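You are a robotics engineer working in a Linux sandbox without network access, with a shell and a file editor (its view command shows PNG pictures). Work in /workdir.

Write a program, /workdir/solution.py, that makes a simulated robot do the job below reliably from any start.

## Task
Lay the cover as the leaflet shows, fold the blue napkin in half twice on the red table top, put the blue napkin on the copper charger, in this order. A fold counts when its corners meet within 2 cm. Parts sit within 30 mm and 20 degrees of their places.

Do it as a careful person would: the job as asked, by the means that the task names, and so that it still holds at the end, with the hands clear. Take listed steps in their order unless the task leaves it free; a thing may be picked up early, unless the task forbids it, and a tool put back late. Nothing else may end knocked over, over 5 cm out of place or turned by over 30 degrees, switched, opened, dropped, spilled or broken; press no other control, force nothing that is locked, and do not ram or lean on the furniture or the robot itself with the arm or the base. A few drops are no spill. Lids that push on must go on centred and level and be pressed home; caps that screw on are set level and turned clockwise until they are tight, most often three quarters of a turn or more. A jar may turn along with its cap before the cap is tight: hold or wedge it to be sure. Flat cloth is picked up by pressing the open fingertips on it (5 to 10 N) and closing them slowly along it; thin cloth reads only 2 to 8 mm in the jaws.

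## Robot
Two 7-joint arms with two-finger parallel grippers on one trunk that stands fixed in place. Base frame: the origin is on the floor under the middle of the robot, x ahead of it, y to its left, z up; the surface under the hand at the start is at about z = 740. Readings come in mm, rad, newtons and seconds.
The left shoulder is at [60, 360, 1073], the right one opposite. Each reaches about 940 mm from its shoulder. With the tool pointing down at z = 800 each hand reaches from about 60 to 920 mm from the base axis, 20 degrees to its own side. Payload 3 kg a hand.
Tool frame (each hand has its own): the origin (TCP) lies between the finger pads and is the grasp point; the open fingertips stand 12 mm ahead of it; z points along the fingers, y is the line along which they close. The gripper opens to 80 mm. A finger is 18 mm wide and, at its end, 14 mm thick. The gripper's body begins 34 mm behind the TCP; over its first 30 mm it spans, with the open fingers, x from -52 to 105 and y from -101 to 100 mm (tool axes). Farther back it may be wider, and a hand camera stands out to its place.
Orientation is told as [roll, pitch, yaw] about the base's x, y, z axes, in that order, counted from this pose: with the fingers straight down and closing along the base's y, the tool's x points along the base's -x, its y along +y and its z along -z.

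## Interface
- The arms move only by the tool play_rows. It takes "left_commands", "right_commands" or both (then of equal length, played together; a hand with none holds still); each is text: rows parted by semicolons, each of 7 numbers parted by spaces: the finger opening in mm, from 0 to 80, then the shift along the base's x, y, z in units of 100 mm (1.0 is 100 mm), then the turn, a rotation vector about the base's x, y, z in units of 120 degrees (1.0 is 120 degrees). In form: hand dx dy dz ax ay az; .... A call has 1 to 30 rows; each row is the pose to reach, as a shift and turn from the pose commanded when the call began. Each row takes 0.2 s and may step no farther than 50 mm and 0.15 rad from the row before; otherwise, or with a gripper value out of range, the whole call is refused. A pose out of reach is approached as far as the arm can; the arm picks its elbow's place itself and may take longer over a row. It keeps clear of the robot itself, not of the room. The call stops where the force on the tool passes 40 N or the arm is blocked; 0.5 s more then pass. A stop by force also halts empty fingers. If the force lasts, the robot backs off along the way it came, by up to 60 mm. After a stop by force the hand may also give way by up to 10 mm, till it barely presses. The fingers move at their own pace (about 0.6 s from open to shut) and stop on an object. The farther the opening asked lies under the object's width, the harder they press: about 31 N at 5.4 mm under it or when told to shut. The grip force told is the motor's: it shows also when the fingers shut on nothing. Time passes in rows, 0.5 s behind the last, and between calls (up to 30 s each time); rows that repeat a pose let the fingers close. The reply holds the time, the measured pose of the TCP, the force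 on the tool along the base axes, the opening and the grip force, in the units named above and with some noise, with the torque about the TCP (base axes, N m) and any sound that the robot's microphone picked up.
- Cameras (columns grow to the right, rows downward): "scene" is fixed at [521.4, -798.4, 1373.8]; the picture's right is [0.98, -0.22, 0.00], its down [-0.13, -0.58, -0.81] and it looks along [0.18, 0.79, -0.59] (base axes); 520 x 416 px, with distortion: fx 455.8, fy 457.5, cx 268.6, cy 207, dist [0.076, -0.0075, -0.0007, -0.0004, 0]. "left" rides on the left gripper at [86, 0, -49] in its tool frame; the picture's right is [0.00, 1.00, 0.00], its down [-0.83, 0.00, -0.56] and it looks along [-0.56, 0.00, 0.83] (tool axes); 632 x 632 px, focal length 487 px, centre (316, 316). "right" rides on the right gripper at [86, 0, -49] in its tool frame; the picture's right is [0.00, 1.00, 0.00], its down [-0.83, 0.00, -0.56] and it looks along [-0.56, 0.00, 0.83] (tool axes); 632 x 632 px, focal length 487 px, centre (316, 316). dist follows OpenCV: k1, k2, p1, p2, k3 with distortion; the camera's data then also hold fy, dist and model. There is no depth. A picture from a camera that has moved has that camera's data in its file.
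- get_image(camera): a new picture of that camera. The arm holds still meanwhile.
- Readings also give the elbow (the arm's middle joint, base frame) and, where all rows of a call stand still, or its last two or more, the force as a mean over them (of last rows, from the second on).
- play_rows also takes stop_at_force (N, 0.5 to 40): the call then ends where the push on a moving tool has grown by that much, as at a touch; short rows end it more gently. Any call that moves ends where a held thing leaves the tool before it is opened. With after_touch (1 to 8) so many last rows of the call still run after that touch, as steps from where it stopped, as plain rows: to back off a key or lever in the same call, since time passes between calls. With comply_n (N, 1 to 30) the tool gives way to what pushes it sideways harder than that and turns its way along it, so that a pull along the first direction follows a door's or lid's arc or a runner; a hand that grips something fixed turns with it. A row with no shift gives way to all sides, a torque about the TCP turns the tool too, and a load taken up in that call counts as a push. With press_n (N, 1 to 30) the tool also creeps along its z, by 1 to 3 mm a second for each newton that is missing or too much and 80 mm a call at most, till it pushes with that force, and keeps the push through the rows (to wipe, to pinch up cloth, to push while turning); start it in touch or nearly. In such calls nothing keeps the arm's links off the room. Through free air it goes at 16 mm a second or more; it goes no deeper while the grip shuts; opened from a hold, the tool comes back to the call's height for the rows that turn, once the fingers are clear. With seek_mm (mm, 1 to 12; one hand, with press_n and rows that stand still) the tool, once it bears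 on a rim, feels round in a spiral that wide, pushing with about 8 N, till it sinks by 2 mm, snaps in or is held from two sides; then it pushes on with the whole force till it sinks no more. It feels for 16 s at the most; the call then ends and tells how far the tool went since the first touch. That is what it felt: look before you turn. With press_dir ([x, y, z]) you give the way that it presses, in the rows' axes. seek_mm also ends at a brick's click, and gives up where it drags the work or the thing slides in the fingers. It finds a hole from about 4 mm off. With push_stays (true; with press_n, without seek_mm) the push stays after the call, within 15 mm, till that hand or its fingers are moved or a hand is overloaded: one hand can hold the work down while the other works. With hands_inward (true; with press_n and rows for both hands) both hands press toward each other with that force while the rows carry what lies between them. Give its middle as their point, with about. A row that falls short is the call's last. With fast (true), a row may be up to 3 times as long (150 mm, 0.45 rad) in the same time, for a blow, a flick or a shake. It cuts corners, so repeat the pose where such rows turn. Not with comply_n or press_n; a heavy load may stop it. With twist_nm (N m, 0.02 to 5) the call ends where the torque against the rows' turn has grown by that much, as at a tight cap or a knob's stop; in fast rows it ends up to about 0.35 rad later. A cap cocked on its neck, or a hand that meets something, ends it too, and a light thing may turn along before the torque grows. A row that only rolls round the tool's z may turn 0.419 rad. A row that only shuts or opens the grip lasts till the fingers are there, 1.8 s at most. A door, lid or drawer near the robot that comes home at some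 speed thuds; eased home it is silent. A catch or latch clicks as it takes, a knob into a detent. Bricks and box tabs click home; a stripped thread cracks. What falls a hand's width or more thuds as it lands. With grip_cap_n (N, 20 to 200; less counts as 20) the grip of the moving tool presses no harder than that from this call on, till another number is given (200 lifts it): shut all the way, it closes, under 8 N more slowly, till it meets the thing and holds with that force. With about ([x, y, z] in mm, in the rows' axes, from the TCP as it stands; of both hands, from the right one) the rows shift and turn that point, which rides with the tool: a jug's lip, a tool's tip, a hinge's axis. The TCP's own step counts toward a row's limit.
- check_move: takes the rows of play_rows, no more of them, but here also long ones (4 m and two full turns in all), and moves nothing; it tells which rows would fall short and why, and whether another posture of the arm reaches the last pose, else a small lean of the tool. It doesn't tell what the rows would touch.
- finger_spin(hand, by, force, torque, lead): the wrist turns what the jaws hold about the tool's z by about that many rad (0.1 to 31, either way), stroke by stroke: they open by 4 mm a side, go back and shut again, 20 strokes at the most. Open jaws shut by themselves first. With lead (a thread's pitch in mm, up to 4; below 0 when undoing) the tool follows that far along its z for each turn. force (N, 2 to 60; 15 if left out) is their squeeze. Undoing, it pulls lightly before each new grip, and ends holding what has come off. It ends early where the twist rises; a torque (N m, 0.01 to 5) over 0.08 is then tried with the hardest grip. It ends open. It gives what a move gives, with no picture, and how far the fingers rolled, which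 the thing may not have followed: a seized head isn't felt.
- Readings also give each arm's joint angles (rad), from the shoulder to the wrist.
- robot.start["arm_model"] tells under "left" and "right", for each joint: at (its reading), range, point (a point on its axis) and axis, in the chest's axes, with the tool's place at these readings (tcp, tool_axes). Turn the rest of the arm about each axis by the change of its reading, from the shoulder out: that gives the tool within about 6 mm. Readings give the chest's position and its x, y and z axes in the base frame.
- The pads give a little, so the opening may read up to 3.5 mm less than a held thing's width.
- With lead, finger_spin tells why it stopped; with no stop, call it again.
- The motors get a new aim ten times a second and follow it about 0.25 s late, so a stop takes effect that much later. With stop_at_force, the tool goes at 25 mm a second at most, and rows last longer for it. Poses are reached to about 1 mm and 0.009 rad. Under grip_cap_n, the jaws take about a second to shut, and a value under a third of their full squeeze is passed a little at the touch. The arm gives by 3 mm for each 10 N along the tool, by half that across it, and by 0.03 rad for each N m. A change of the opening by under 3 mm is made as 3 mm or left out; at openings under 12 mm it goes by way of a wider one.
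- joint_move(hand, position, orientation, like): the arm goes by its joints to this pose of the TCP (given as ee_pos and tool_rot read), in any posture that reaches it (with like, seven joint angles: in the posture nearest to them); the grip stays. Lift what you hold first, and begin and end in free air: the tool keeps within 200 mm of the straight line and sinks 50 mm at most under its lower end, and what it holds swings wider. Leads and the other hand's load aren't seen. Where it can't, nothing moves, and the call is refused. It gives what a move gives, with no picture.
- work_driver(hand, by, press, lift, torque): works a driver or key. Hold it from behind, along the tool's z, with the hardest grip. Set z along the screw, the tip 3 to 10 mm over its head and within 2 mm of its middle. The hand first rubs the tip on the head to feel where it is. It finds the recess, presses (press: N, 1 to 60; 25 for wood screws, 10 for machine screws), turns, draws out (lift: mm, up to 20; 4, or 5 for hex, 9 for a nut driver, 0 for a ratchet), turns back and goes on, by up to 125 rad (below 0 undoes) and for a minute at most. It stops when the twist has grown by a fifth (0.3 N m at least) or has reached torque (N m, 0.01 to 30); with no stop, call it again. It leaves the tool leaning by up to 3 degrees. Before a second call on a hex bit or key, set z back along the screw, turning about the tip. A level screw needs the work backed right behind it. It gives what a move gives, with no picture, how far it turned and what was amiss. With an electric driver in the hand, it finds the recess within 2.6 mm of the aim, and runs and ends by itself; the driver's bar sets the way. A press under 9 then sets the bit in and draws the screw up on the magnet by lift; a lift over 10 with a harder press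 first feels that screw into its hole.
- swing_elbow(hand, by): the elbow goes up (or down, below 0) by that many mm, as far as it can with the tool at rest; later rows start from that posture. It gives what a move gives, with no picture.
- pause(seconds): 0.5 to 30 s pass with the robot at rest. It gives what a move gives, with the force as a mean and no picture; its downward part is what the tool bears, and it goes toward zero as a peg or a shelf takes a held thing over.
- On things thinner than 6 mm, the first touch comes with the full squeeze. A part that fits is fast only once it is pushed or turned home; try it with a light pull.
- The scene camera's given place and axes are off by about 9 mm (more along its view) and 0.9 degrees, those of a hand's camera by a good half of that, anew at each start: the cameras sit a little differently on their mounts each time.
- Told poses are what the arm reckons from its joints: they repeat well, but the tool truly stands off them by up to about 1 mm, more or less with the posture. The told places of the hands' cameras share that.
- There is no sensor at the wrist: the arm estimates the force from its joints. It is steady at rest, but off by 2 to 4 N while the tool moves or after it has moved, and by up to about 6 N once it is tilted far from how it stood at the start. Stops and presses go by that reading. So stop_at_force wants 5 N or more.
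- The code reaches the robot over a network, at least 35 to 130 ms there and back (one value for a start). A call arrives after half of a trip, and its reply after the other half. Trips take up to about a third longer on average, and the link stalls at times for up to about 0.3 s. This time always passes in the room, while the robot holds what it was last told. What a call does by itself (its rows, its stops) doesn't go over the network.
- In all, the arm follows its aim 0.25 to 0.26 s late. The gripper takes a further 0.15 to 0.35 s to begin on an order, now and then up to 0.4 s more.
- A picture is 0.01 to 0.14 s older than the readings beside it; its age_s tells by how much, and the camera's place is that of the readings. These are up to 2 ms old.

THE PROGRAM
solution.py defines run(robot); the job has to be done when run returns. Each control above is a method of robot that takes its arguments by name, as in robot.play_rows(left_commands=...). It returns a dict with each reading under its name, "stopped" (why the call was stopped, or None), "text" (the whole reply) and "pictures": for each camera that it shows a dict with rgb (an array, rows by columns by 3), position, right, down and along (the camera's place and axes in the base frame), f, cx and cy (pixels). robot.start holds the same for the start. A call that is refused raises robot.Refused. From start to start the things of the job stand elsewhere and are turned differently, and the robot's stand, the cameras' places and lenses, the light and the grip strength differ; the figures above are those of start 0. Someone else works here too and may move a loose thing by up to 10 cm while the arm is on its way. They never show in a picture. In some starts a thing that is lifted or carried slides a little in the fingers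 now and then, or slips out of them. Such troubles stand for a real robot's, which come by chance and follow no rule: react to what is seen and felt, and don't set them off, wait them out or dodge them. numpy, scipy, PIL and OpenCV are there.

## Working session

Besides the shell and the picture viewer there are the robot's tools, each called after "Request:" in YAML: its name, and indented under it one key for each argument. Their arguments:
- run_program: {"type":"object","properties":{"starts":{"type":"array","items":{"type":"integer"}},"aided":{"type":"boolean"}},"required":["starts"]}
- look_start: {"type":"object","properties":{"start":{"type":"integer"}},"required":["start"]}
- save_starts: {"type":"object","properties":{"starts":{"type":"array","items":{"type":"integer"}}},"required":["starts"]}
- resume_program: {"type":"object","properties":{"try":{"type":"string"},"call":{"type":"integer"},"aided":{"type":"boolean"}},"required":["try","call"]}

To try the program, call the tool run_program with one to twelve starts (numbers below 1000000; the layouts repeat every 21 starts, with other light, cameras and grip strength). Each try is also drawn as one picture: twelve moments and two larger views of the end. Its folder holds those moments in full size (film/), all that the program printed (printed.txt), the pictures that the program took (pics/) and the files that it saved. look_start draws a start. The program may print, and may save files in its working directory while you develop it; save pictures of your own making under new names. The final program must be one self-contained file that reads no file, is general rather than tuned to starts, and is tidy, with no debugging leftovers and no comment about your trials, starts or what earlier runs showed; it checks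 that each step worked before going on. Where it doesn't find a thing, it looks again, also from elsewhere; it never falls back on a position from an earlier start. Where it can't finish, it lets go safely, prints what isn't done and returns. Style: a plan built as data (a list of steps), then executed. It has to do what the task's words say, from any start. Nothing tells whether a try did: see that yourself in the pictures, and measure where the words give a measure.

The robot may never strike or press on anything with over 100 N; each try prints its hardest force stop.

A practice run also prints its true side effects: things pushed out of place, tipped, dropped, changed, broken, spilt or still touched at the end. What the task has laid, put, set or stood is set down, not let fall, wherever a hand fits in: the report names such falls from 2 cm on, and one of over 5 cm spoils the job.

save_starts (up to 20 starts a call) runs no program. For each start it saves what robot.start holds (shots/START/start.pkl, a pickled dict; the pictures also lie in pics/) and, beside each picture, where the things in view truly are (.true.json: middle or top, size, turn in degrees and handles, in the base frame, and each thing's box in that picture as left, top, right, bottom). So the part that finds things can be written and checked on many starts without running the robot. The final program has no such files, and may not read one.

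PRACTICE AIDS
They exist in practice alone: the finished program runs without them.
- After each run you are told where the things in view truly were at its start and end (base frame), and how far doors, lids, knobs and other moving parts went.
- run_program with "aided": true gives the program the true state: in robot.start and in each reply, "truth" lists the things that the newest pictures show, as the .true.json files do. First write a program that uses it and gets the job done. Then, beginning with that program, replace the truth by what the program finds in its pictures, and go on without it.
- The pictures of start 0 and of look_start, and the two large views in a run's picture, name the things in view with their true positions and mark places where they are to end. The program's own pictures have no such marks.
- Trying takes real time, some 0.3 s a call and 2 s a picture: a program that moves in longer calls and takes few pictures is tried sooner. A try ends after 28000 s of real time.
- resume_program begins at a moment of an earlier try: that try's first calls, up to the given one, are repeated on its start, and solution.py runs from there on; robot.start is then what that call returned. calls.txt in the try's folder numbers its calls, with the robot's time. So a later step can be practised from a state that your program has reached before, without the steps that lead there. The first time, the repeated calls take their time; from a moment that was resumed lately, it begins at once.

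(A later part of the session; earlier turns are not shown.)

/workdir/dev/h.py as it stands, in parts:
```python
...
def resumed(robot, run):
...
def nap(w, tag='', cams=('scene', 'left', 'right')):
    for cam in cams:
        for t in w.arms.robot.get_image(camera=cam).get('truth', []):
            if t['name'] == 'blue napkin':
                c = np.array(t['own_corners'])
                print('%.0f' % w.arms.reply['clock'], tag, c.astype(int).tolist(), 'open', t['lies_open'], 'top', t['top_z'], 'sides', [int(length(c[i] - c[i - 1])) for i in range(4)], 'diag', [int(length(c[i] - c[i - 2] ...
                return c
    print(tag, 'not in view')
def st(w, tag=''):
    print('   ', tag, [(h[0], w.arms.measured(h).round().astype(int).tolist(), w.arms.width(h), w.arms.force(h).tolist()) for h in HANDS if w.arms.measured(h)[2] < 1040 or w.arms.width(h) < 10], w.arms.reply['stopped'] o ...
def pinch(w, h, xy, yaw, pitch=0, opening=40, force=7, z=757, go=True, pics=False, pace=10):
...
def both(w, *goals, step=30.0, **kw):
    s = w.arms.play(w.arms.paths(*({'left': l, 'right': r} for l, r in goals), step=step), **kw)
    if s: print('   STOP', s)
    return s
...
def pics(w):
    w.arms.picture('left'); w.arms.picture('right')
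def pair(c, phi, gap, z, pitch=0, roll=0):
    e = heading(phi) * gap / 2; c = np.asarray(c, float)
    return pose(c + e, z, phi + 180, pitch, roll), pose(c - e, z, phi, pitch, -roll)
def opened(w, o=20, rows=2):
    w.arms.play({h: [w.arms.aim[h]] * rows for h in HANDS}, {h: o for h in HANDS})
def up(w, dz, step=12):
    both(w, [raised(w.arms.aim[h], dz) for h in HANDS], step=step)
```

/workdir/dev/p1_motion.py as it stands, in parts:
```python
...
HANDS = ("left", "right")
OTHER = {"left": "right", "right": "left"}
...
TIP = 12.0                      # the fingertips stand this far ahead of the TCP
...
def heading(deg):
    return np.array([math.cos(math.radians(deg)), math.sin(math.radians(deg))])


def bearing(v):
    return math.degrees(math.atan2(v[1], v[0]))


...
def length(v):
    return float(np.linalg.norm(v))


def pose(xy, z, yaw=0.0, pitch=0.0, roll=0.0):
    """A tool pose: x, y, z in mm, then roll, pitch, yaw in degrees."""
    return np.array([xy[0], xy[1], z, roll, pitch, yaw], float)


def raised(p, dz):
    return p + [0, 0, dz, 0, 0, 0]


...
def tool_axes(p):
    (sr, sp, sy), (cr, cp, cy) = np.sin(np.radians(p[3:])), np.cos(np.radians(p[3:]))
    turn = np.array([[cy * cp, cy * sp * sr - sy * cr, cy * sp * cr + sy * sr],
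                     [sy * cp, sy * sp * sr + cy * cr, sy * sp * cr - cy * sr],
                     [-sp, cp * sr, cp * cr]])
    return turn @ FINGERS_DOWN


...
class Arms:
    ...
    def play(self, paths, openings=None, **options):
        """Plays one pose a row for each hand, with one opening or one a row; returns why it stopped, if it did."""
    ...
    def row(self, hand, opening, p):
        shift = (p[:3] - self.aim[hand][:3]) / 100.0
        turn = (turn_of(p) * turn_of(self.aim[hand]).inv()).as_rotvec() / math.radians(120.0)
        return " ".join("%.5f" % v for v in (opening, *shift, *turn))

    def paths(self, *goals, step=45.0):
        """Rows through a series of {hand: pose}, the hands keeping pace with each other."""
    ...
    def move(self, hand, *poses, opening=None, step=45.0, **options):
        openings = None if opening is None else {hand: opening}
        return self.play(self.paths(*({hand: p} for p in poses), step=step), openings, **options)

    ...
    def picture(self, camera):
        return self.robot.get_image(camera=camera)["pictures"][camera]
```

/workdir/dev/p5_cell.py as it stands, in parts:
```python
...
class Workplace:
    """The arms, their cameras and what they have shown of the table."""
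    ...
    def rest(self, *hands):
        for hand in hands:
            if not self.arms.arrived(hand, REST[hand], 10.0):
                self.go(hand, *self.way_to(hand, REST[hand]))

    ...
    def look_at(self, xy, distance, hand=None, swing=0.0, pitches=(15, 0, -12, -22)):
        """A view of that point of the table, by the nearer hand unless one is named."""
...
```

```bash
cd /workdir && tail -30 runs/038_start13/calls.txt; cat runs/038_start13/printed.txt; ls runs/038_start13 runs/038_start13/*/ | head -60; cat tmp/cl.py tmp/crop.py dev/mont.py mk.sh dev/e11.py
```

```text
174 289.5 s play_rows
175 289.5 s get_image
176 292.8 s play_rows
177 292.9 s get_image
178 296.0 s play_rows
179 296.1 s get_image
180 298.2 s play_rows
181 300.1 s play_rows
182 301.5 s play_rows
183 302.8 s play_rows
184 302.9 s get_image
185 305.2 s play_rows
186 306.4 s play_rows
187 307.7 s play_rows
188 307.8 s get_image
189 309.5 s play_rows
190 309.6 s get_image
191 311.1 s play_rows
192 311.2 s get_image
193 313.1 s play_rows
194 314.0 s play_rows
195 315.4 s play_rows
196 323.3 s play_rows
197 325.9 s play_rows
198 325.9 s get_image
199 329.5 s play_rows
200 334.2 s play_rows
201 335.6 s play_rows
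202 337.3 s play_rows
203 337.4 s get_image
303 flat [[492, 435, 743], [823, 425, 741], [821, 101, 747], [498, 109, 745]] open 0.96 top 751.0 sides [326, 331, 324, 323] diag [468, 453]
308 pressed [[492, 435, 743], [826, 425, 740], [821, 101, 747], [497, 109, 742]] open 0.96 top 751.0 sides [326, 334, 324, 324] diag [468, 456]
     [('l', [823, 424, 753, 0, 0, -136], 0.0, [-1.1, -3.4, 9.5]), ('r', [499, 110, 753, 0, 0, 44], 0.0, [3.0, 4.2, 9.0])] 
310 pulled [[497, 434, 741], [836, 435, 740], [820, 102, 742], [487, 99, 741]] open 0.99 top 747.0 sides [335, 339, 333, 333] diag [463, 484]
311 free [[498, 434, 742], [833, 436, 741], [820, 104, 743], [492, 104, 744]] open 0.98 top 747.0 sides [330, 335, 332, 328] diag [461, 475]
    pinched [('l', [667, 419, 753, 0, 0, -91], 2.5, [1.2, -1.0, 7.2]), ('r', [656, 121, 753, 0, 0, 89], 2.3, [0.0, -0.9, 7.2])] 
326 hang [[659, 431, 762], [669, 437, 765], [660, 103, 769], [659, 99, 768]] open 0.09 top 934.0 sides [332, 12, 334, 4] diag [328, 338]
337 fold 1 [[792, 243, 744], [796, 238, 741], [464, 207, 741], [458, 213, 743]] open 0.5 top 756.0 sides [335, 7, 333, 8] diag [329, 338]
runs/038_start13:
calls.txt
film
film.png
pics
printed.txt
solution.py

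runs/038_start13/film/:
00_296s.png
01_303s.png
02_303s.png
03_308s.png
04_310s.png
05_310s.png
06_311s.png
07_311s.png
08_326s.png
09_337s.png
10_337s.png
11_337s.png

runs/038_start13/pics/:
220_scene.json
220_scene.png
224_scene.json
224_scene.png
226_scene.json
226_scene.png
228_scene.json
228_scene.png
234_scene.json
234_scene.png
239_scene.json
239_scene.png
import sys,glob,json,pickle,time
exec(''.join(open('dev/'+f+'.py').read() for f in ['p1_motion','p2_view','p3_parts','p4_table','p7_cloth']))
from PIL import Image
def pic(f):
    d=json.load(open(f.replace('.png','.json'))); d['rgb']=np.array(Image.open(f).convert('RGB')); return d
def drawn(sh,size=520,extra=()):
    ch=sh.chart; im=np.dstack([ch.draw(ch.view.rgb[...,k]) for k in (2,1,0)]).clip(0,255).astype(np.uint8)
    im[~ch.seen]//=3
    c=(sh.outline.min(0)+sh.outline.max(0))/2; half=max(np.ptp(sh.outline,axis=0).max()/2+25,130); k=size/2/half
    def px(p): q=(c-np.asarray(p)[...,:2])*k+size/2; return np.rint(q[...,::-1]).astype(np.int32)
    g=c-(np.moveaxis(np.indices((size,size)),0,2)-size/2)/k
    uv=ch.view.project(with_z(g,ch.z)).astype(np.float32)
    im=cv2.remap(ch.view.rgb[...,::-1].astype(np.uint8),uv,None,cv2.INTER_LINEAR)
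    for q in sh.corners():
        cv2.circle(im,tuple(px(q.xy).tolist()),4,(0,255,255),1); cv2.line(im,tuple(px(q.xy).tolist()),tuple(px(q.xy+20*heading(q.inward)).tolist()),(0,255,255))
        cv2.putText(im,'%d %s %.3f'%(q.angle,q.legs,q.shading),tuple((px(q.xy)+[-50,-8]).tolist()),0,0.4,(255,255,255),1)
    for p in extra: cv2.drawMarker(im,tuple(px(p).tolist()),(0,255,0),cv2.MARKER_CROSS,9)
    return im
def sheet(ims,cols,out='tmp/a.png'):
    while len(ims)%cols: ims.append(ims[0]*0)
    cv2.imwrite(out,np.vstack([np.hstack(ims[k:k+cols]) for k in range(0,len(ims),cols)]))
if __name__=='__main__' and len(sys.argv)>1:
    ims=[]
    for f in [f for a in sys.argv[2:] for f in sorted(glob.glob(a))]:
        try: sh=Shape(View(pic(f)))
        except Trouble: continue
        if sh.area<12000: continue
        im=drawn(sh,1560//int(sys.argv[1])); cv2.putText(im,f[5:].replace('/pics','')+' %d'%sh.area,(3,12),0,0.4,(0,255,0),1); ims.append(im)
    sheet(ims,int(sys.argv[1]))
import glob,cv2,numpy as np,sys
fs=[f for a in sys.argv[3:] for f in sorted(glob.glob(a))][int(sys.argv[2]):]
cols=int(sys.argv[1])
ims=[cv2.resize(cv2.imread(f)[250:632,125:507],(260,260)) for f in fs]
while len(ims)%cols: ims.append(ims[0]*0)
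cv2.imwrite('tmp/a.png',np.vstack([np.hstack(ims[k:k+cols]) for k in range(0,len(ims),cols)]))
import sys,glob,cv2,numpy as np
# usage: mont.py out cols size files...
out,cols,size=sys.argv[1],int(sys.argv[2]),int(sys.argv[3])
fs=[]
for a in sys.argv[4:]: fs+=sorted(glob.glob(a))
ims=[]
for f in fs:
    im=cv2.imread(f); s=size/max(im.shape[:2]); im=cv2.resize(im,None,fx=s,fy=s,interpolation=cv2.INTER_AREA if s<1 else cv2.INTER_CUBIC)
    cv2.putText(im,f.split('/')[-1][:-4] if len(set(x.split('/')[1] for x in fs))==1 else f.split('/')[1]+' '+f.split('/')[-1][:-4],(4,16),0,0.5,(0,255,0),1); ims.append(im)
H=max(i.shape[0] for i in ims); W=max(i.shape[1] for i in ims)
ims=[cv2.copyMakeBorder(i,0,H-i.shape[0],0,W-i.shape[1],0) for i in ims]
while len(ims)%cols: ims.append(np.zeros_like(ims[0]))
cv2.imwrite(out,np.vstack([np.hstack(ims[r:r+cols]) for r in range(0,len(ims),cols)]))
#!/bin/sh
cd /workdir/dev && cat "$@" > ../solution.py && python3 -m py_compile ../solution.py && wc -l ../solution.py


import os
def run(robot):
    n = int(os.getcwd().split('start')[-1])
    V = {0: (40, 22, 20, 7, 0), 1: (40, 22, 4, 7, 0), 2: (40, 35, 4, 7, 0), 4: (30, 28, 4, 7, 0), 5: (52, 42, 4, 7, 0), 6: (40, 30, 4, 11, 0),
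         8: (36, 38, 4, 7, 90), 9: (40, 30, 4, 4, 0)}[n]
    opening, depth, pace, force, axis = V
    w = Workplace(robot); g = w.arms; h = 'right'
    g.move('left', REST['left'])
    A, inward = np.array([638., 104]), 135
    rng = np.random.default_rng(n); out = []
    def own():
        for t in robot.get_image(camera=h)['truth']:
            if t['name'] == 'blue napkin': return np.array(t['own_corners'][2])
    for k in range(5):
        p = unwound(h, pose(A + depth * heading(inward) + (0, 3, -3, 1.5, -1.5)[k] * heading(inward + 90), 757, inward - axis))
        g.move(h, raised(p, 50), opening=opening); g.move(h, p, step=25)
        g.grip(h, opening, rows=4, press_n=force)
        os_ = [*np.arange(opening - pace, 10, -pace), 0]
        g.play({h: [g.aim[h]] * len(os_)}, {h: os_}, press_n=force)
        w0 = g.width(h)
        if k < 2: g.picture(h)
        g.move(h, raised(g.aim[h], 45)); c = own()
        out.append((w0, g.width(h), (c - g.measured(h)[:3]).round().tolist()))
        g.move(h, raised(p, 2), step=15); g.grip(h, 50); g.move(h, raised(p, 50), opening=0); c = own()
        q = unwound(h, pose(c[:2] + 11 * heading(inward), 757, inward))
        g.move(h, raised(q, 40), q, step=25); g.grip(h, 0, rows=3, press_n=6)
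        g.move(h, pose(A + (8 - 3 * k) * heading(inward), g.aim[h][2], inward), step=8, press_n=6)
        g.move(h, raised(g.aim[h], 50)); A = own()[:2]
    print(V, out)
```

View /workdir/start0/pics/000_scene.png

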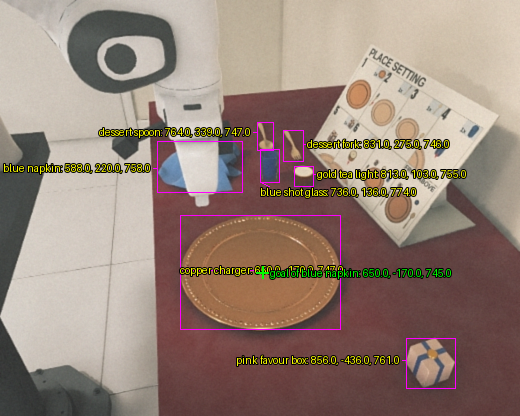

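```bash
cd /workdir && python3 dev/mont.py tmp/a.png 3 520 'runs/038_start13/pics/*scene.png'; cat runs/037_start13/printed.txt; sed -n '/^def run/,$p' runs/037_start13/solution.py; cat runs/036_start13/printed.txt; sed -n '/^def run/,$p' runs/036_start13/solution.py
```

```text
328 fold 1 [[797, 244, 743], [790, 235, 741], [459, 204, 741], [469, 212, 744]] open 0.5 top 756.0 sides [329, 11, 332, 13] diag [340, 321]
    pinched [('l', [629, 224, 821, 0, -8, -85], 20.0, [0.9, 0.9, -1.2]), ('r', [642, 83, 754, 0, 0, 96], 2.1, [0.6, 0.7, 6.8])] 
345 tent [[792, 224, 742], [785, 215, 741], [470, 183, 741], [483, 191, 745]] open 0.44 top 800.0 sides [310, 11, 316, 15] diag [324, 302]
[632.2 206.  760.    0.    0.  275.5]
    pinched [('l', [634, 206, 754, 0, 0, -85], 3.7, [-0.6, 0.3, 7.1]), ('r', [642, 81, 796, 0, -20, 95], 2.1, [0.6, 1.3, 0.4])] 
360 both [[766, 236, 743], [764, 226, 741], [497, 205, 741], [514, 211, 745]] open 0.4 top 799.0 sides [253, 10, 267, 18] diag [270, 250]
     [('l', [629, 207, 816, 0, 0, -85], 3.7, [0.5, 0.0, -0.4]), ('r', [643, 80, 819, 0, 0, 95], 2.1, [1.8, -0.1, 1.2])] 
362 lift [[734, 251, 744], [733, 241, 741], [523, 221, 741], [540, 226, 745]] open 0.34 top 833.0 sides [195, 10, 210, 18] diag [213, 193]
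364 hang [[640, 242, 789], [637, 228, 786], [617, 226, 785], [607, 232, 808]] open 0.09 top 951.0 sides [39, 14, 20, 25] diag [28, 37]
   STOP fell short ['right hand out of reach, approached as far as the arm can: row 7 (row 7: the arm is stretched; short by 4.0 mm and 0.0 rad)'] {'left': ([730.0, 217.0, 935.0, -0.0, -0.0, -90.0], [540.0, 217.0, 765.0, 0.0, 0.0, -90.0]), 'right': ([726.0, 90.0, 935.0, 0.0, -0.0, 90.0], [540.0, 91.0, 765.0, 0.0, 0.0, 90.0])}
   STOP fell short
     [('l', [730, 217, 935, 0, 0, -90], 3.7, [-1.3, -1.2, -1.6]), ('r', [726, 90, 935, 0, 0, 90], 2.1, [-0.5, 0.9, 2.0])] 
   STOP fell short ['right hand out of reach, approached as far as the arm can: row 3 (row 3: the arm is stretched; short by 12.0 mm and 0.0 rad)'] {'left': ([730.0, 218.0, 970.0, -0.0, -0.0, -90.0], [730.0, 217.0, 1005.0, -0.0, -0.0, -90.0]), 'right': ([724.0, 89.0, 958.0, -0.0, -0.0, 90.0], [726.0, 90.0, 1005.0, 0.0, -0.0, 90.0])}
   STOP fell short
370 fold 2 [[759, 252, 741], [739, 233, 741], [722, 232, 745], [713, 246, 741]] open 0.21 top 784.0 sides [46, 27, 17, 17] diag [42, 29]
def run(robot):
    w = resumed(robot, '015_start13'); g = w.arms
    c = nap(w, 'fold 1')
    a, b = (c[0] + c[1])[:2] / 2, (c[2] + c[3])[:2] / 2
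    phi = bearing(a - b) + 90; e = heading(phi); f = heading(phi - 90); m = (a + b) / 2 - 80 * e
    L, R = pair(m, phi, 126, 760)
    both(w, *[pair(m, q, 298, 860) for q in (30, 60, phi)]); both(w, pair(m, phi, 160, 820, -8))
    g.move('right', raised(R, 45), opening=40)
    pinch(w, 'right', R[:2], phi, opening=40, force=7, z=760, go=False)
    g.move('right', pose(R[:2], 800, phi, -20), step=10); c = nap(w, 'tent'); pics(w)
    a, b = (c[0] + c[1])[:2] / 2, (c[2] + c[3])[:2] / 2
    L = pose(m + 62 * e + (((a + b) / 2 - m) @ f) * f, 760, phi + 180); print(L)
    g.move('left', raised(L, 55), opening=60); g.picture('left')
    pinch(w, 'left', L[:2], phi + 180, opening=60, force=7, z=760, go=False, pics=True); nap(w, 'both')
    gap = 126
    both(w, pair(m, phi, gap, 820), step=15); st(w); nap(w, 'lift'); pics(w)
    both(w, pair(m, phi, gap, 935), step=20); nap(w, 'hang')
    y = m[1] + 10
    both(w, *[pair((x, y), 90, gap, z) for x, z in ((730, 935), (730, 920), (670, 880), (580, 790), (550, 770), (540, 765))], step=15); st(w)
    opened(w); up(w, 70); nap(w, 'fold 2'); pics(w)
0 56 16 2.3 2.3 [[-7.0, 7.0, 11.0], [-6.0, 6.0, -8.0]]
     [[551.0, 439.0, 766.0], [554.0, 442.0, 741.0]]
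1 60 24 3.5 3.2 [[-7.0, -6.0, 9.0], [-14.0, -16.0, 7.0]]
     [[546.0, 120.0, 770.0], [528.0, 122.0, 758.0]]
2 44 24 2.5 2.5 [[-16.0, 14.0, 10.0], [-16.0, 17.0, 0.0]]
     [[535.0, 434.0, 765.0], [531.0, 441.0, 750.0]]
3 50 12 3.0 2.8 [[-4.0, -4.0, 5.0], [-10.0, -10.0, -0.0]]
     [[523.0, 123.0, 768.0], [516.0, 121.0, 759.0]]
def run(robot):
    w = resumed(robot, '015_start13'); g = w.arms; h = 'left'
    def cs():
        for t in robot.get_image(camera=h)['truth']:
            if t['name'] == 'blue napkin': return np.array(t['own_corners'])
    c = cs()
    for k, (idx, inward, o, d) in enumerate([((0, 1), -45, 56, 16), ((3, 2), 45, 60, 24), ((0, 1), -45, 44, 24), ((3, 2), 45, 50, 12)]):
        xy = c[list(idx), :2].mean(axis=0) + d * heading(inward)
        p = unwound(h, pose(xy, 758, inward))
        g.move(h, at_height(g.aim[h], max(g.aim[h][2], 810)), raised(p, 45), opening=o); g.move(h, p, step=25)
        g.grip(h, o, rows=4, press_n=7)
        os_ = [*np.arange(o - 10, 10, -10), 0]
        g.play({h: [g.aim[h]] * len(os_)}, {h: os_}, press_n=7); w0 = g.width(h); g.picture(h)
        g.move(h, raised(g.aim[h], 45), step=15); c = cs()
        print(k, o, d, w0, g.width(h), (c[list(idx)] - g.measured(h)[:3]).round().tolist(), flush=True)
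        g.move(h, raised(p, 2) - [*(6 * heading(inward)), 0, 0, 0, 0], step=15); g.grip(h, 50); g.move(h, raised(p, 50)); c = cs()
        print('    ', c[list(idx)].tolist())
```

View /workdir/tmp/a.png

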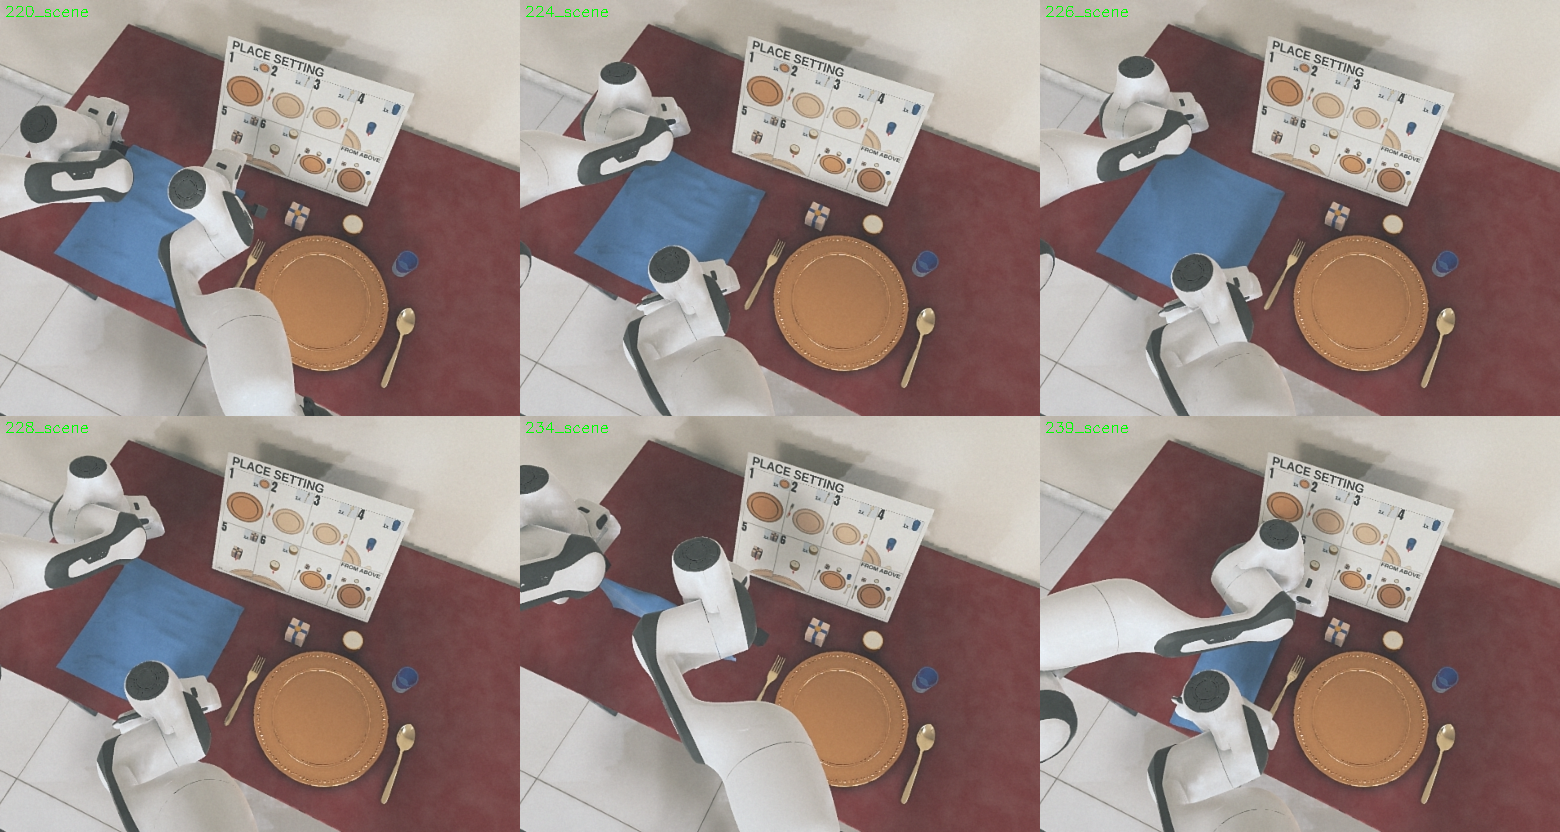

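```bash
cd /workdir && cat >> dev/h.py <<'EOF'
def spread(c):
    return max(length(a[:2] - b[:2]) for a in c for b in c), max(length(a - b) for a in c for b in c)
def napm(w, tag=''):
    c = nap(w, tag)
    if c is not None: print('      spread xy %.0f xyz %.0f' % spread(c), flush=True)
    return c
def top(w, h, xy, dist=330, yaw=None):
    w.rest(OTHER[h]); v = w.look_at(np.asarray(xy[:2], float), dist, h, pitches=(25, 15, 0)); return v
import os
RUN = int(os.getcwd().split('/')[-1].split('_')[0]) if os.getcwd().split('/')[-1][:1].isdigit() else 0
EOF
cat > dev/e10.py <<'EOF'


def run(robot):
    w = resumed(robot, '015_start13'); g = w.arms
    c = nap(w, 'fold 1')
    a, b = (c[0] + c[1])[:2] / 2, (c[2] + c[3])[:2] / 2
    phi = bearing(a - b) + 90; e = heading(phi); f = heading(phi - 90); m = (a + b) / 2 - 80 * e
    L, R = pair(m, phi, 126, 760)
    both(w, *[pair(m, q, 298, 860) for q in (30, 60, phi)]); both(w, pair(m, phi, 160, 820, -8)); pics(w)
    g.move('right', raised(R, 45), opening=40)
    pinch(w, 'right', R[:2], phi, opening=40, force=7, z=760, go=False)
    g.move('right', pose(R[:2], 800, phi, -20), step=10); c = nap(w, 'tent'); pics(w)
    a, b = (c[0] + c[1])[:2] / 2, (c[2] + c[3])[:2] / 2
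    L = pose(m + 62 * e + (((a + b) / 2 - m) @ f) * f, 760, phi + 180); print(L)
    g.move('left', raised(L, 55), opening=60); g.picture('left')
    pinch(w, 'left', L[:2], phi + 180, opening=60, force=7, z=760, go=False, pics=True); nap(w, 'both')
    gap = 126
    both(w, pair(m, phi, gap, 820), step=15); st(w); nap(w, 'lift'); pics(w)
    both(w, pair(m, phi, gap, 935), step=20); napm(w, 'hang')
    y = m[1] + 10
    both(w, *[pair((x, y), 90, gap, z) for x, z in ((690, 935), (690, 920), (630, 880), (540, 790), (510, 770), (500, 765))], step=15); st(w); napm(w, 'laid')
    opened(w); up(w, 70); c = napm(w, 'fold 2')
    top(w, 'right', (590, y)); napm(w)
EOF
./mk.sh p1_motion.py p2_view.py p3_parts.py p4_table.py p5_cell.py p6_cover.py p7_cloth.py h.py e10.py
```

```text
1305 ../solution.py
```

Request:
resume_program:
  try: "runs/038_start13"
  call: 202
  aided: true

```text
start 13: the program ran to its end; ended at 386 s after 36 calls; force stops 0; side effects: none; picture: runs/039_start13/film.png
truly, at the start (base frame, mm): dessert fork middle [850.0, 287.0, 746.0], turned -96.0 degrees; dessert spoon middle [761.0, 247.0, 747.0], turned -101.0 degrees; blue shot glass middle [680.0, 106.0, 774.0], turned -60.0 degrees; pink favour box middle [670.0, -462.0, 761.0], turned -80.0 degrees; gold tea light middle [842.0, -21.0, 755.0], turned -86.0 degrees; blue napkin middle [588.0, 220.0, 758.0], its own corners [[619.0, 304.0, 742.0], [673.0, 174.0, 741.0], [638.0, 104.0, 741.0], [505.0, 228.0, 741.0]], 29% lying open; red table top top [810.0, 0.0, 740.0], turned -90.0 degrees; cover charger top [650.0, -170.0, 745.0], turned -90.0 degrees; copper charger middle [650.0, -170.0, 747.0], turned -90.0 degrees
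truly, at the end (base frame, mm): dessert fork middle [630.0, 12.0, 746.0], turned -2.0 degrees; dessert spoon middle [625.0, -359.0, 747.0], turned 0.0 degrees; blue shot glass middle [796.0, -312.0, 774.0], turned -151.0 degrees; pink favour box middle [809.0, -44.0, 761.0], turned -91.0 degrees; gold tea light middle [843.0, -173.0, 755.0], turned -86.0 degrees; blue napkin middle [552.0, 163.0, 744.0], its own corners [[619.0, 260.0, 751.0], [616.0, 234.0, 741.0], [611.0, 251.0, 742.0], [604.0, 254.0, 741.0]], 26% lying open; red table top top [810.0, 0.0, 740.0], turned -90.0 degrees; cover charger top [650.0, -170.0, 745.0], turned -90.0 degrees; copper charger middle [650.0, -170.0, 747.0], turned -90.0 degrees
337 fold 1 [[792, 243, 744], [796, 238, 741], [464, 207, 741], [458, 213, 743]] open 0.5 top 756.0 sides [335, 7, 333, 8] diag [329, 338]
    pinched [('l', [628, 225, 820, 0, -8, -85], 20.5, [0.4, -1.1, -1.4]), ('r', [640, 84, 753, 0, 0, 95], 3.5, [-0.2, 0.2, 6.7])] 
355 tent [[780, 223, 744], [785, 219, 741], [480, 187, 741], [477, 191, 743]] open 0.43 top 804.0 sides [304, 7, 306, 5] diag [302, 309]
[630.3 207.4 760.    0.    0.  275.2]
    pinched [('l', [631, 208, 754, 0, 0, -85], 3.2, [-0.8, 0.1, 7.7]), ('r', [639, 82, 796, 0, -20, 95], 3.5, [1.0, 1.4, -1.0])] 
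362 both [[750, 236, 744], [760, 231, 741], [508, 209, 741], [506, 213, 743]] open 0.39 top 802.0 sides [245, 11, 252, 4] diag [243, 254]
     [('l', [628, 208, 817, -1, 0, -85], 3.2, [0.4, -0.4, -0.4]), ('r', [641, 83, 820, 1, 0, 95], 3.5, [1.1, 0.7, 0.4])] 
364 lift [[714, 251, 745], [722, 247, 741], [533, 224, 741], [532, 228, 742]] open 0.33 top 839.0 sides [183, 9, 190, 4] diag [183, 190]
366 hang [[627, 245, 805], [626, 226, 790], [607, 234, 803], [603, 238, 808]] open 0.07 top 956.0 sides [25, 24, 24, 7] diag [22, 31]
      spread xy 26 xyz 32
     [('l', [500, 218, 765, 0, 0, -90], 3.2, [0.4, -1.0, -0.1]), ('r', [501, 92, 765, 0, 0, 90], 3.5, [3.2, 0.4, 2.2])] 
372 laid [[616, 261, 747], [615, 233, 741], [610, 251, 741], [602, 254, 741]] open 0.24 top 787.0 sides [16, 28, 18, 8] diag [13, 24]
      spread xy 28 xyz 29
379 fold 2 [[619, 260, 751], [616, 234, 741], [611, 251, 742], [604, 254, 741]] open 0.26 top 759.0 sides [19, 28, 17, 7] diag [15, 23]
      spread xy 26 xyz 28
386  [[619, 260, 751], [616, 234, 741], [611, 251, 742], [604, 254, 741]] open 0.26 top 759.0 sides [19, 28, 17, 7] diag [15, 23]
      spread xy 26 xyz 28
```

```bash
cd /workdir && python3 dev/mont.py tmp/a.png 4 390 'runs/039_start13/pics/*left.png' 'runs/039_start13/pics/*right.png' $(ls runs/039_start13/pics/*scene.png | tail -4)
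```

```text
(no output)
```

View /workdir/tmp/a.png

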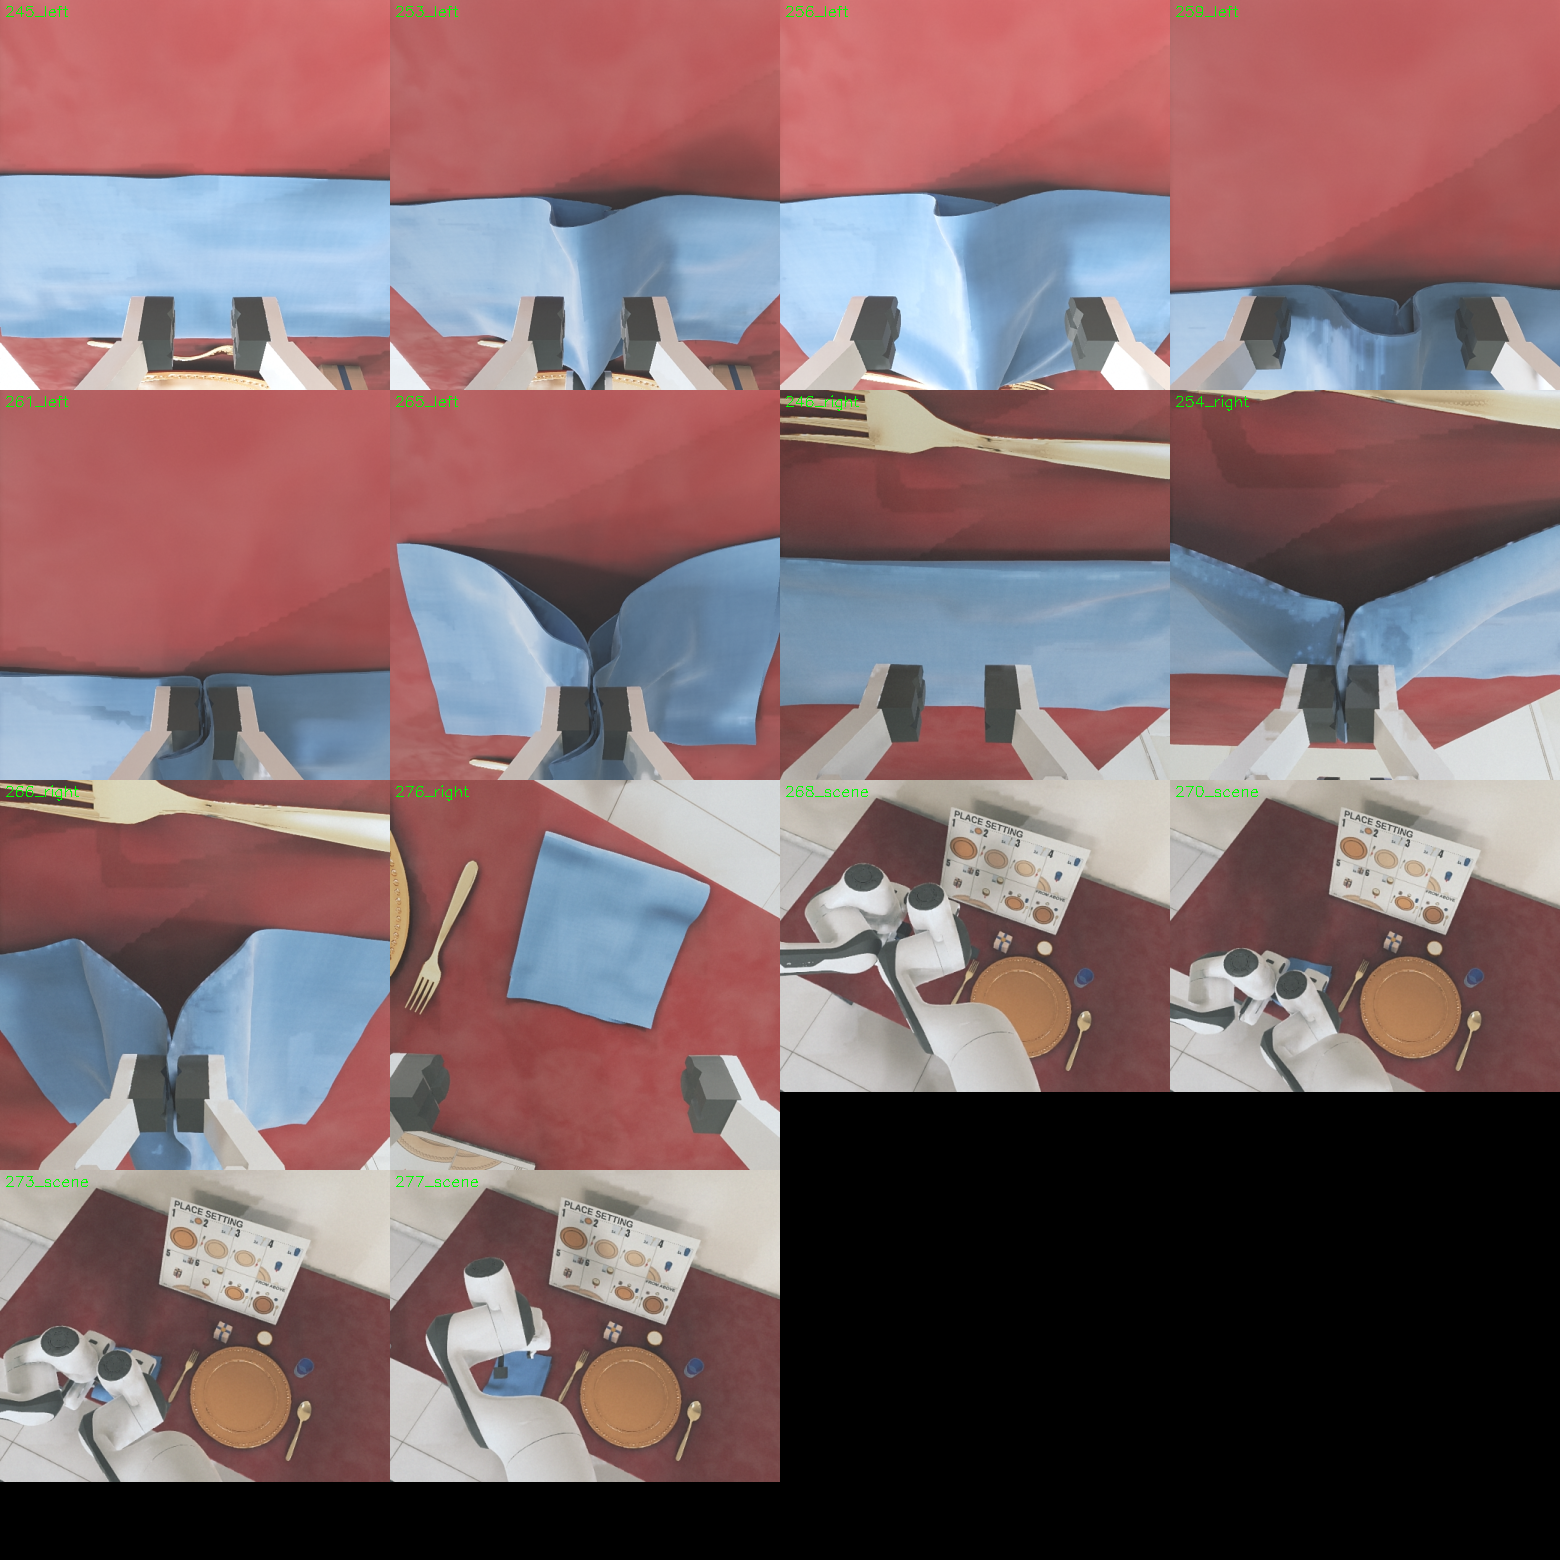

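```bash
cd /workdir && cat dev/e12.py
```

```text
def run(robot):
    w = Workplace(robot); g = w.arms
    def pair(c, phi, gap, z, pl, pr):
        e = heading(phi) * gap / 2
        return {'left': unwound('left', pose(c + e, z, phi + 180, pl)), 'right': unwound('right', pose(c - e, z, phi, pr))}
    g.play(g.paths(pair(np.array([560., 200]), 90, 400, 950, 0, 0)))
    def ok(*goals):
        P = g.paths(*goals, step=90)
        P = {h: [P[h][i] for i in np.unique(np.linspace(0, len(P[h]) - 1, 14).astype(int))] for h in P}
        r = robot.check_move(**{h + '_commands': '; '.join(g.row(h, 30, p) for p in P[h]) for h in P})
        return r['text']
    first = True
    for c in ([620, 120], [620, 220], [620, 320]):
        for gap, phis, pitches in ((132, (75, 90, 105, 120, 135, 150), (0, -8, -16)), (298, (10, 20, 30, 45), (0,))):
            for pitch in pitches:
                out = []
                for phi in phis:
                    s = ''
                    for z in (930, 757):
                        t = ok(pair(np.array(c, float), phi, gap + 120, 930, pitch, pitch), pair(np.array(c, float), phi, gap, z, pitch, pitch))
                        if first: print(t[:500]); first = False
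                        s += 'M' if 'other arm' in t else 'S' if 'stretched' in t else 'x' if 'short by' in t else '.'
                    out.append('%d:%s' % (phi, s))
                print(c, gap, pitch, ' '.join(out), flush=True)
```

```bash
cd /workdir && cat > dev/e12.py <<'EOF'

def run(robot):
    w = Workplace(robot); g = w.arms
    D = lambda p: dict(zip(HANDS, p))
    def ok(*goals):
        P = g.paths(*map(D, goals), step=90)
        P = {h: [P[h][i] for i in np.unique(np.linspace(0, len(P[h]) - 1, 20).astype(int))] for h in P}
        t = robot.check_move(**{h + '_commands': '; '.join(g.row(h, 30, p) for p in P[h]) for h in P})['text']
        return 'M' if 'other arm' in t else 'S' if 'stretched' in t else 'x' if 'short by' in t else '.', t
    g.play(g.paths(D(pair((600, 250), 90, 300, 935))))
    for y in (-25, 75, 175):
        for rr in (0, 15, 30):
            out = []
            for phi in (0, 3, 6, 10):
                def P(yy, a, z, k=1):
                    l, r = pair((600, yy), a, 298, z); r[3] = -rr * k
                    return l, r
                s = ''
                for a0 in (25, 12, phi):
                    s += ok(P(y + 190, 50, 935, 0), P(y + 190, a0, 935), P(y + 130, (a0 + phi) / 2, 880), P(y + 40, phi, 790), P(y, phi, 765))[0]
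                out.append('%d:%s' % (phi, s))
            print('lay', y, 'roll', rr, ' '.join(out), flush=True)
    print('dir of right with roll -30:', tool_axes(pose((0, 0), 0, 0, 0, -30))[:, 2])
    seen = set()
    for y in (50, 150, 250):
        for pitch in (0, -8):
            out = []
            for roll in (30, 45, 60, 75):
                s, t = ok(pair((480, y), 90, 200, 880, pitch), pair((420, y), 90, 126, 790, pitch, roll), pair((450, y), 90, 126, 745, pitch, roll))
                s2, t2 = ok(pair((480, y), 90, 200, 880, pitch), pair((450, y), 90, 126, 745, pitch, roll), pair((360, y), 90, 126, 800, pitch, roll))
                for q, u in ((s, t), (s2, t2)):
                    if q == 'x' and len(seen) < 3: seen.add(u); print(u[:400])
                out.append('%d:%s%s' % (roll, s, s2))
            for x in (620, 660, 700):
                out.append(' rel%d:' % x + ''.join(ok(pair((480, y), 90, 126, 920, pitch), pair((x, y), 90, 126, 770, pitch, roll))[0] for roll in (0, -10, -20, -30)))
            print('edge', y, 'pitch', pitch, ' '.join(out), flush=True)
    for y in (-270, -170, -70):
        print('charger', y, [roll for roll in (0, 15, 30, 45, 60) if ok(pair((500, y + 300), 90, 126, 940, 0, roll), pair((600, y), 90, 126, 940, 0, roll), pair((730, y), 90, 126, 935, 0, roll), pair((570, y), 90, 126, 790, 0, roll))[0] == '.'])
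EOF
./mk.sh p1_motion.py p2_view.py p3_parts.py p4_table.py p5_cell.py p6_cover.py p7_cloth.py h.py e12.py
```

```text
1320 ../solution.py
```

Request:
run_program:
  starts: [13]
  aided: true

```text
start 13: the program ran to its end; ended at 13 s after 244 calls; force stops 0; side effects: none; picture: runs/040_start13/film.png
truly, at the start (base frame, mm): dessert fork middle [850.0, 287.0, 746.0], turned -96.0 degrees; dessert spoon middle [761.0, 247.0, 747.0], turned -101.0 degrees; blue shot glass middle [680.0, 106.0, 774.0], turned -60.0 degrees; pink favour box middle [670.0, -462.0, 761.0], turned -80.0 degrees; gold tea light middle [842.0, -21.0, 755.0], turned -86.0 degrees; blue napkin middle [588.0, 220.0, 758.0], its own corners [[619.0, 304.0, 742.0], [673.0, 174.0, 741.0], [638.0, 104.0, 741.0], [505.0, 228.0, 741.0]], 29% lying open; red table top top [810.0, 0.0, 740.0], turned -90.0 degrees; cover charger top [650.0, -170.0, 745.0], turned -90.0 degrees; copper charger middle [650.0, -170.0, 747.0], turned -90.0 degrees
truly, at the end (base frame, mm): dessert fork middle [850.0, 287.0, 746.0], turned -96.0 degrees; dessert spoon middle [761.0, 247.0, 747.0], turned -101.0 degrees; blue shot glass middle [680.0, 106.0, 774.0], turned -60.0 degrees; pink favour box middle [670.0, -462.0, 761.0], turned -80.0 degrees; gold tea light middle [842.0, -21.0, 755.0], turned -86.0 degrees; blue napkin middle [588.0, 220.0, 758.0], its own corners [[619.0, 304.0, 742.0], [673.0, 174.0, 741.0], [638.0, 104.0, 741.0], [505.0, 228.0, 741.0]], 29% lying open; red table top top [810.0, 0.0, 740.0], turned -90.0 degrees; cover charger top [650.0, -170.0, 745.0], turned -90.0 degrees; copper charger middle [650.0, -170.0, 747.0], turned -90.0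 degrees; leaflet middle [996.0, 26.0, 873.0], turned -86.0 degrees
lay -25 roll 0 0:... 3:... 6:... 10:...
lay -25 roll 15 0:... 3:... 6:... 10:...
lay -25 roll 30 0:... 3:... 6:... 10:...
lay 75 roll 0 0:... 3:... 6:... 10:...
lay 75 roll 15 0:... 3:... 6:... 10:...
lay 75 roll 30 0:..S 3:..S 6:..S 10:...
lay 175 roll 0 0:..S 3:..S 6:..S 10:...
lay 175 roll 15 0:SSS 3:SMS 6:SSS 10:SSS
lay 175 roll 30 0:SMM 3:SSS 6:SSS 10:SSS
dir of right with roll -30: [ 0.  -0.5 -0.9]
edge 50 pitch 0 30:.. 45:.. 60:.. 75:..  rel620:....  rel660:...M  rel700:..MM
edge 50 pitch -8 30:.. 45:.. 60:.. 75:..  rel620:....  rel660:....  rel700:...S
edge 150 pitch 0 30:.. 45:.. 60:.. 75:..  rel620:...S  rel660:..SS  rel700:.SSS
edge 150 pitch -8 30:.. 45:.. 60:.. 75:..  rel620:....  rel660:...S  rel700:..SS
left hand would fall short: row 9 (row 9: joint 5 at its end (1 is at the shoulder); short by 44.0 mm and 0.0 rad; no clear posture reaches the last pose from here; it does with the tool turned by [0.0, 0.262, 0.0] rad about the base axes)
left hand would fall short: row 8, 9, 10 (row 8: joint 5 at its end (1 is at the shoulder); short by 6.0 mm and 0.035 rad; no clear posture reaches the last pose from here; it does with the tool turned by [0.0, 0.262, 0.0] rad about the base axes)
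left hand would fall short: row 9, 10, 11 (row 9: joint 5 at its end (1 is at the shoulder); short by 10.0 mm and 0.087 rad; another posture of the arm reaches the last pose)
edge 250 pitch 0 30:.. 45:xx 60:xx 75:xx  rel620:.SSS  rel660:SSSS  rel700:SSSS
edge 250 pitch -8 30:.. 45:xx 60:xx 75:xx  rel620:..SS  rel660:.SSS  rel700:SSSS
charger -270 [30, 45]
charger -170 [15, 30, 45, 60]
charger -70 [0, 15, 30, 45, 60]
```

```bash
cd /workdir && cat >> dev/h.py <<'EOF'
def tips(x, y, z, gap, roll, pitch=0):
    """pair of poses whose closed fingertips are at that place"""
    out = []
    for p in pair((x, y), 90, gap, z, pitch, roll):
        p[:3] -= TIP * tool_axes(p)[:, 2]; out.append(p)
    return out
EOF
cat > dev/e10.py <<'EOF'


def run(robot):
    w = resumed(robot, '015_start13'); g = w.arms
    g.opening = {h: 0.0 for h in HANDS}
    gap = length((g.aim['left'] - g.aim['right'])[:2]); X = 600
    both(w, *[pair((X, 265), a, gap, 935) for a in (70, 50, 30, 12, 0)], step=30)
    both(w, pair((X, 265), 0, gap, 920), pair((X, 205), 0, gap, 880), pair((X, 115), 0, gap, 790), pair((X, 85), 0, gap, 768), pair((X, 75), 0, gap, 762), step=15)
    opened(w); up(w, 70); c = nap(w, 'fold 1')
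    yq = c[2:, 1].min(); yp = yq - 160; y = (yq + yp) / 2; gap = 128
    both(w, *[pair((X - 50, y), q, 298, 880) for q in (30, 60, 90)]); both(w, pair((520, y), 90, 200, 880)); pics(w)
    g.play(g.paths(dict(zip(HANDS, tips(420, y, 790, gap, 45))), dict(zip(HANDS, tips(430, y, 746, gap, 45)))), {h: 70 for h in HANDS})
    both(w, tips(454, y, 746, gap, 45), step=10); pics(w); nap(w, 'at edge')
    os_ = [60, 50, 40, 30, 20, 0]
    g.play({h: [g.aim[h]] * len(os_) for h in HANDS}, {h: os_ for h in HANDS}); st(w); pics(w); nap(w, 'gripped')
    both(w, tips(440, y, 780, gap, 45), tips(420, y, 850, gap, 35), tips(420, y, 895, gap, 25), step=12); st(w); pics(w); c = nap(w, 'lifted')
    xf = c[:2, 0].mean(); y += c[:2, 1].mean() - c[2:, 1].mean()
    xm = xf - 165; R = 145
    both(w, *[tips(xm + R * math.sin(math.radians(a)), y, 750 + R * math.cos(math.radians(a)), gap, 15 - a * 0.35) for a in (0, 20, 40, 60, 75, 85)], step=12); st(w); pics(w); napm(w, 'over')
    opened(w, 24); napm(w, 'opened')
    both(w, [g.aim[h] + [15, 0, 25, 0, 0, 0] for h in HANDS], [g.aim[h] + [15, 0, 70, 0, 0, 0] for h in HANDS], step=10); c = napm(w, 'fold 2')
    top(w, 'right', (540, y))
EOF
./mk.sh p1_motion.py p2_view.py p3_parts.py p4_table.py p5_cell.py p6_cover.py p7_cloth.py h.py e10.py
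```

```text
1310 ../solution.py
```

Request:
resume_program:
  try: "runs/038_start13"
  call: 197
  aided: true

```text
start 13: the program ran to its end; ended at 378 s after 33 calls; force stops 0; side effects: none; picture: runs/041_start13/film.png
truly, at the start (base frame, mm): dessert fork middle [850.0, 287.0, 746.0], turned -96.0 degrees; dessert spoon middle [761.0, 247.0, 747.0], turned -101.0 degrees; blue shot glass middle [680.0, 106.0, 774.0], turned -60.0 degrees; pink favour box middle [670.0, -462.0, 761.0], turned -80.0 degrees; gold tea light middle [842.0, -21.0, 755.0], turned -86.0 degrees; blue napkin middle [588.0, 220.0, 758.0], its own corners [[619.0, 304.0, 742.0], [673.0, 174.0, 741.0], [638.0, 104.0, 741.0], [505.0, 228.0, 741.0]], 29% lying open; red table top top [810.0, 0.0, 740.0], turned -90.0 degrees; cover charger top [650.0, -170.0, 745.0], turned -90.0 degrees; copper charger middle [650.0, -170.0, 747.0], turned -90.0 degrees
truly, at the end (base frame, mm): dessert fork middle [630.0, 12.0, 746.0], turned -2.0 degrees; dessert spoon middle [625.0, -359.0, 747.0], turned 0.0 degrees; blue shot glass middle [796.0, -312.0, 774.0], turned -151.0 degrees; pink favour box middle [809.0, -44.0, 761.0], turned -91.0 degrees; gold tea light middle [843.0, -173.0, 755.0], turned -86.0 degrees; blue napkin middle [582.0, 159.0, 743.0], its own corners [[650.0, 236.0, 741.0], [653.0, 231.0, 741.0], [668.0, 236.0, 748.0], [680.0, 243.0, 741.0]], 29% lying open; red table top top [810.0, 0.0, 740.0], turned -90.0 degrees; cover charger top [650.0, -170.0, 745.0], turned -90.0 degrees; copper charger middle [650.0, -170.0, 747.0], turned -90.0 degrees
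338 fold 1 [[765, 230, 744], [769, 224, 741], [437, 220, 734], [431, 228, 734]] open 0.5 top 755.0 sides [334, 7, 332, 10] diag [328, 338]
346 at edge [[765, 230, 744], [769, 224, 741], [437, 220, 734], [431, 228, 734]] open 0.5 top 755.0 sides [334, 7, 332, 10] diag [328, 338]
     [('l', [446, 204, 755, 45, 0, -90], 9.9, [0.5, 0.4, -1.5]), ('r', [446, 76, 756, -45, 0, 90], 2.3, [1.2, -1.5, 1.7])] 
354 gripped [[764, 230, 744], [768, 225, 741], [441, 215, 755], [437, 223, 763]] open 0.49 top 763.0 sides [327, 7, 327, 12] diag [323, 331]
     [('l', [415, 204, 906, 25, 0, -90], 9.9, [0.0, 0.3, -0.5]), ('r', [415, 76, 906, -25, 0, 90], 2.3, [1.4, -1.5, -2.7])] 
358 lifted [[645, 237, 744], [650, 233, 742], [410, 215, 909], [410, 224, 917]] open 0.36 top 917.0 sides [292, 6, 292, 12] diag [287, 297]
     [('l', [630, 219, 774, -15, 0, -90], 9.7, [-0.2, -0.6, 0.3]), ('r', [629, 92, 775, 15, 0, 90], 2.3, [1.6, 0.2, 2.4])] 
366 over [[649, 236, 744], [653, 231, 742], [628, 230, 781], [634, 238, 787]] open 0.24 top 787.0 sides [45, 6, 46, 11] diag [42, 49]
      spread xy 25 xyz 49
368 opened [[649, 236, 744], [653, 231, 742], [638, 232, 783], [643, 242, 786]] open 0.24 top 786.0 sides [42, 6, 43, 11] diag [40, 46]
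      spread xy 15 xyz 46
370 fold 2 [[650, 236, 741], [653, 231, 741], [668, 236, 748], [680, 243, 741]] open 0.29 top 757.0 sides [30, 5, 17, 15] diag [19, 29]
      spread xy 31 xyz 31
```

```bash
cd /workdir && python3 dev/mont.py tmp/a.png 5 312 'runs/041_start13/pics/*left.png' 'runs/041_start13/pics/*right.png' $(ls runs/041_start13/pics/*scene.png | head -4)
```

```text
(no output)
```

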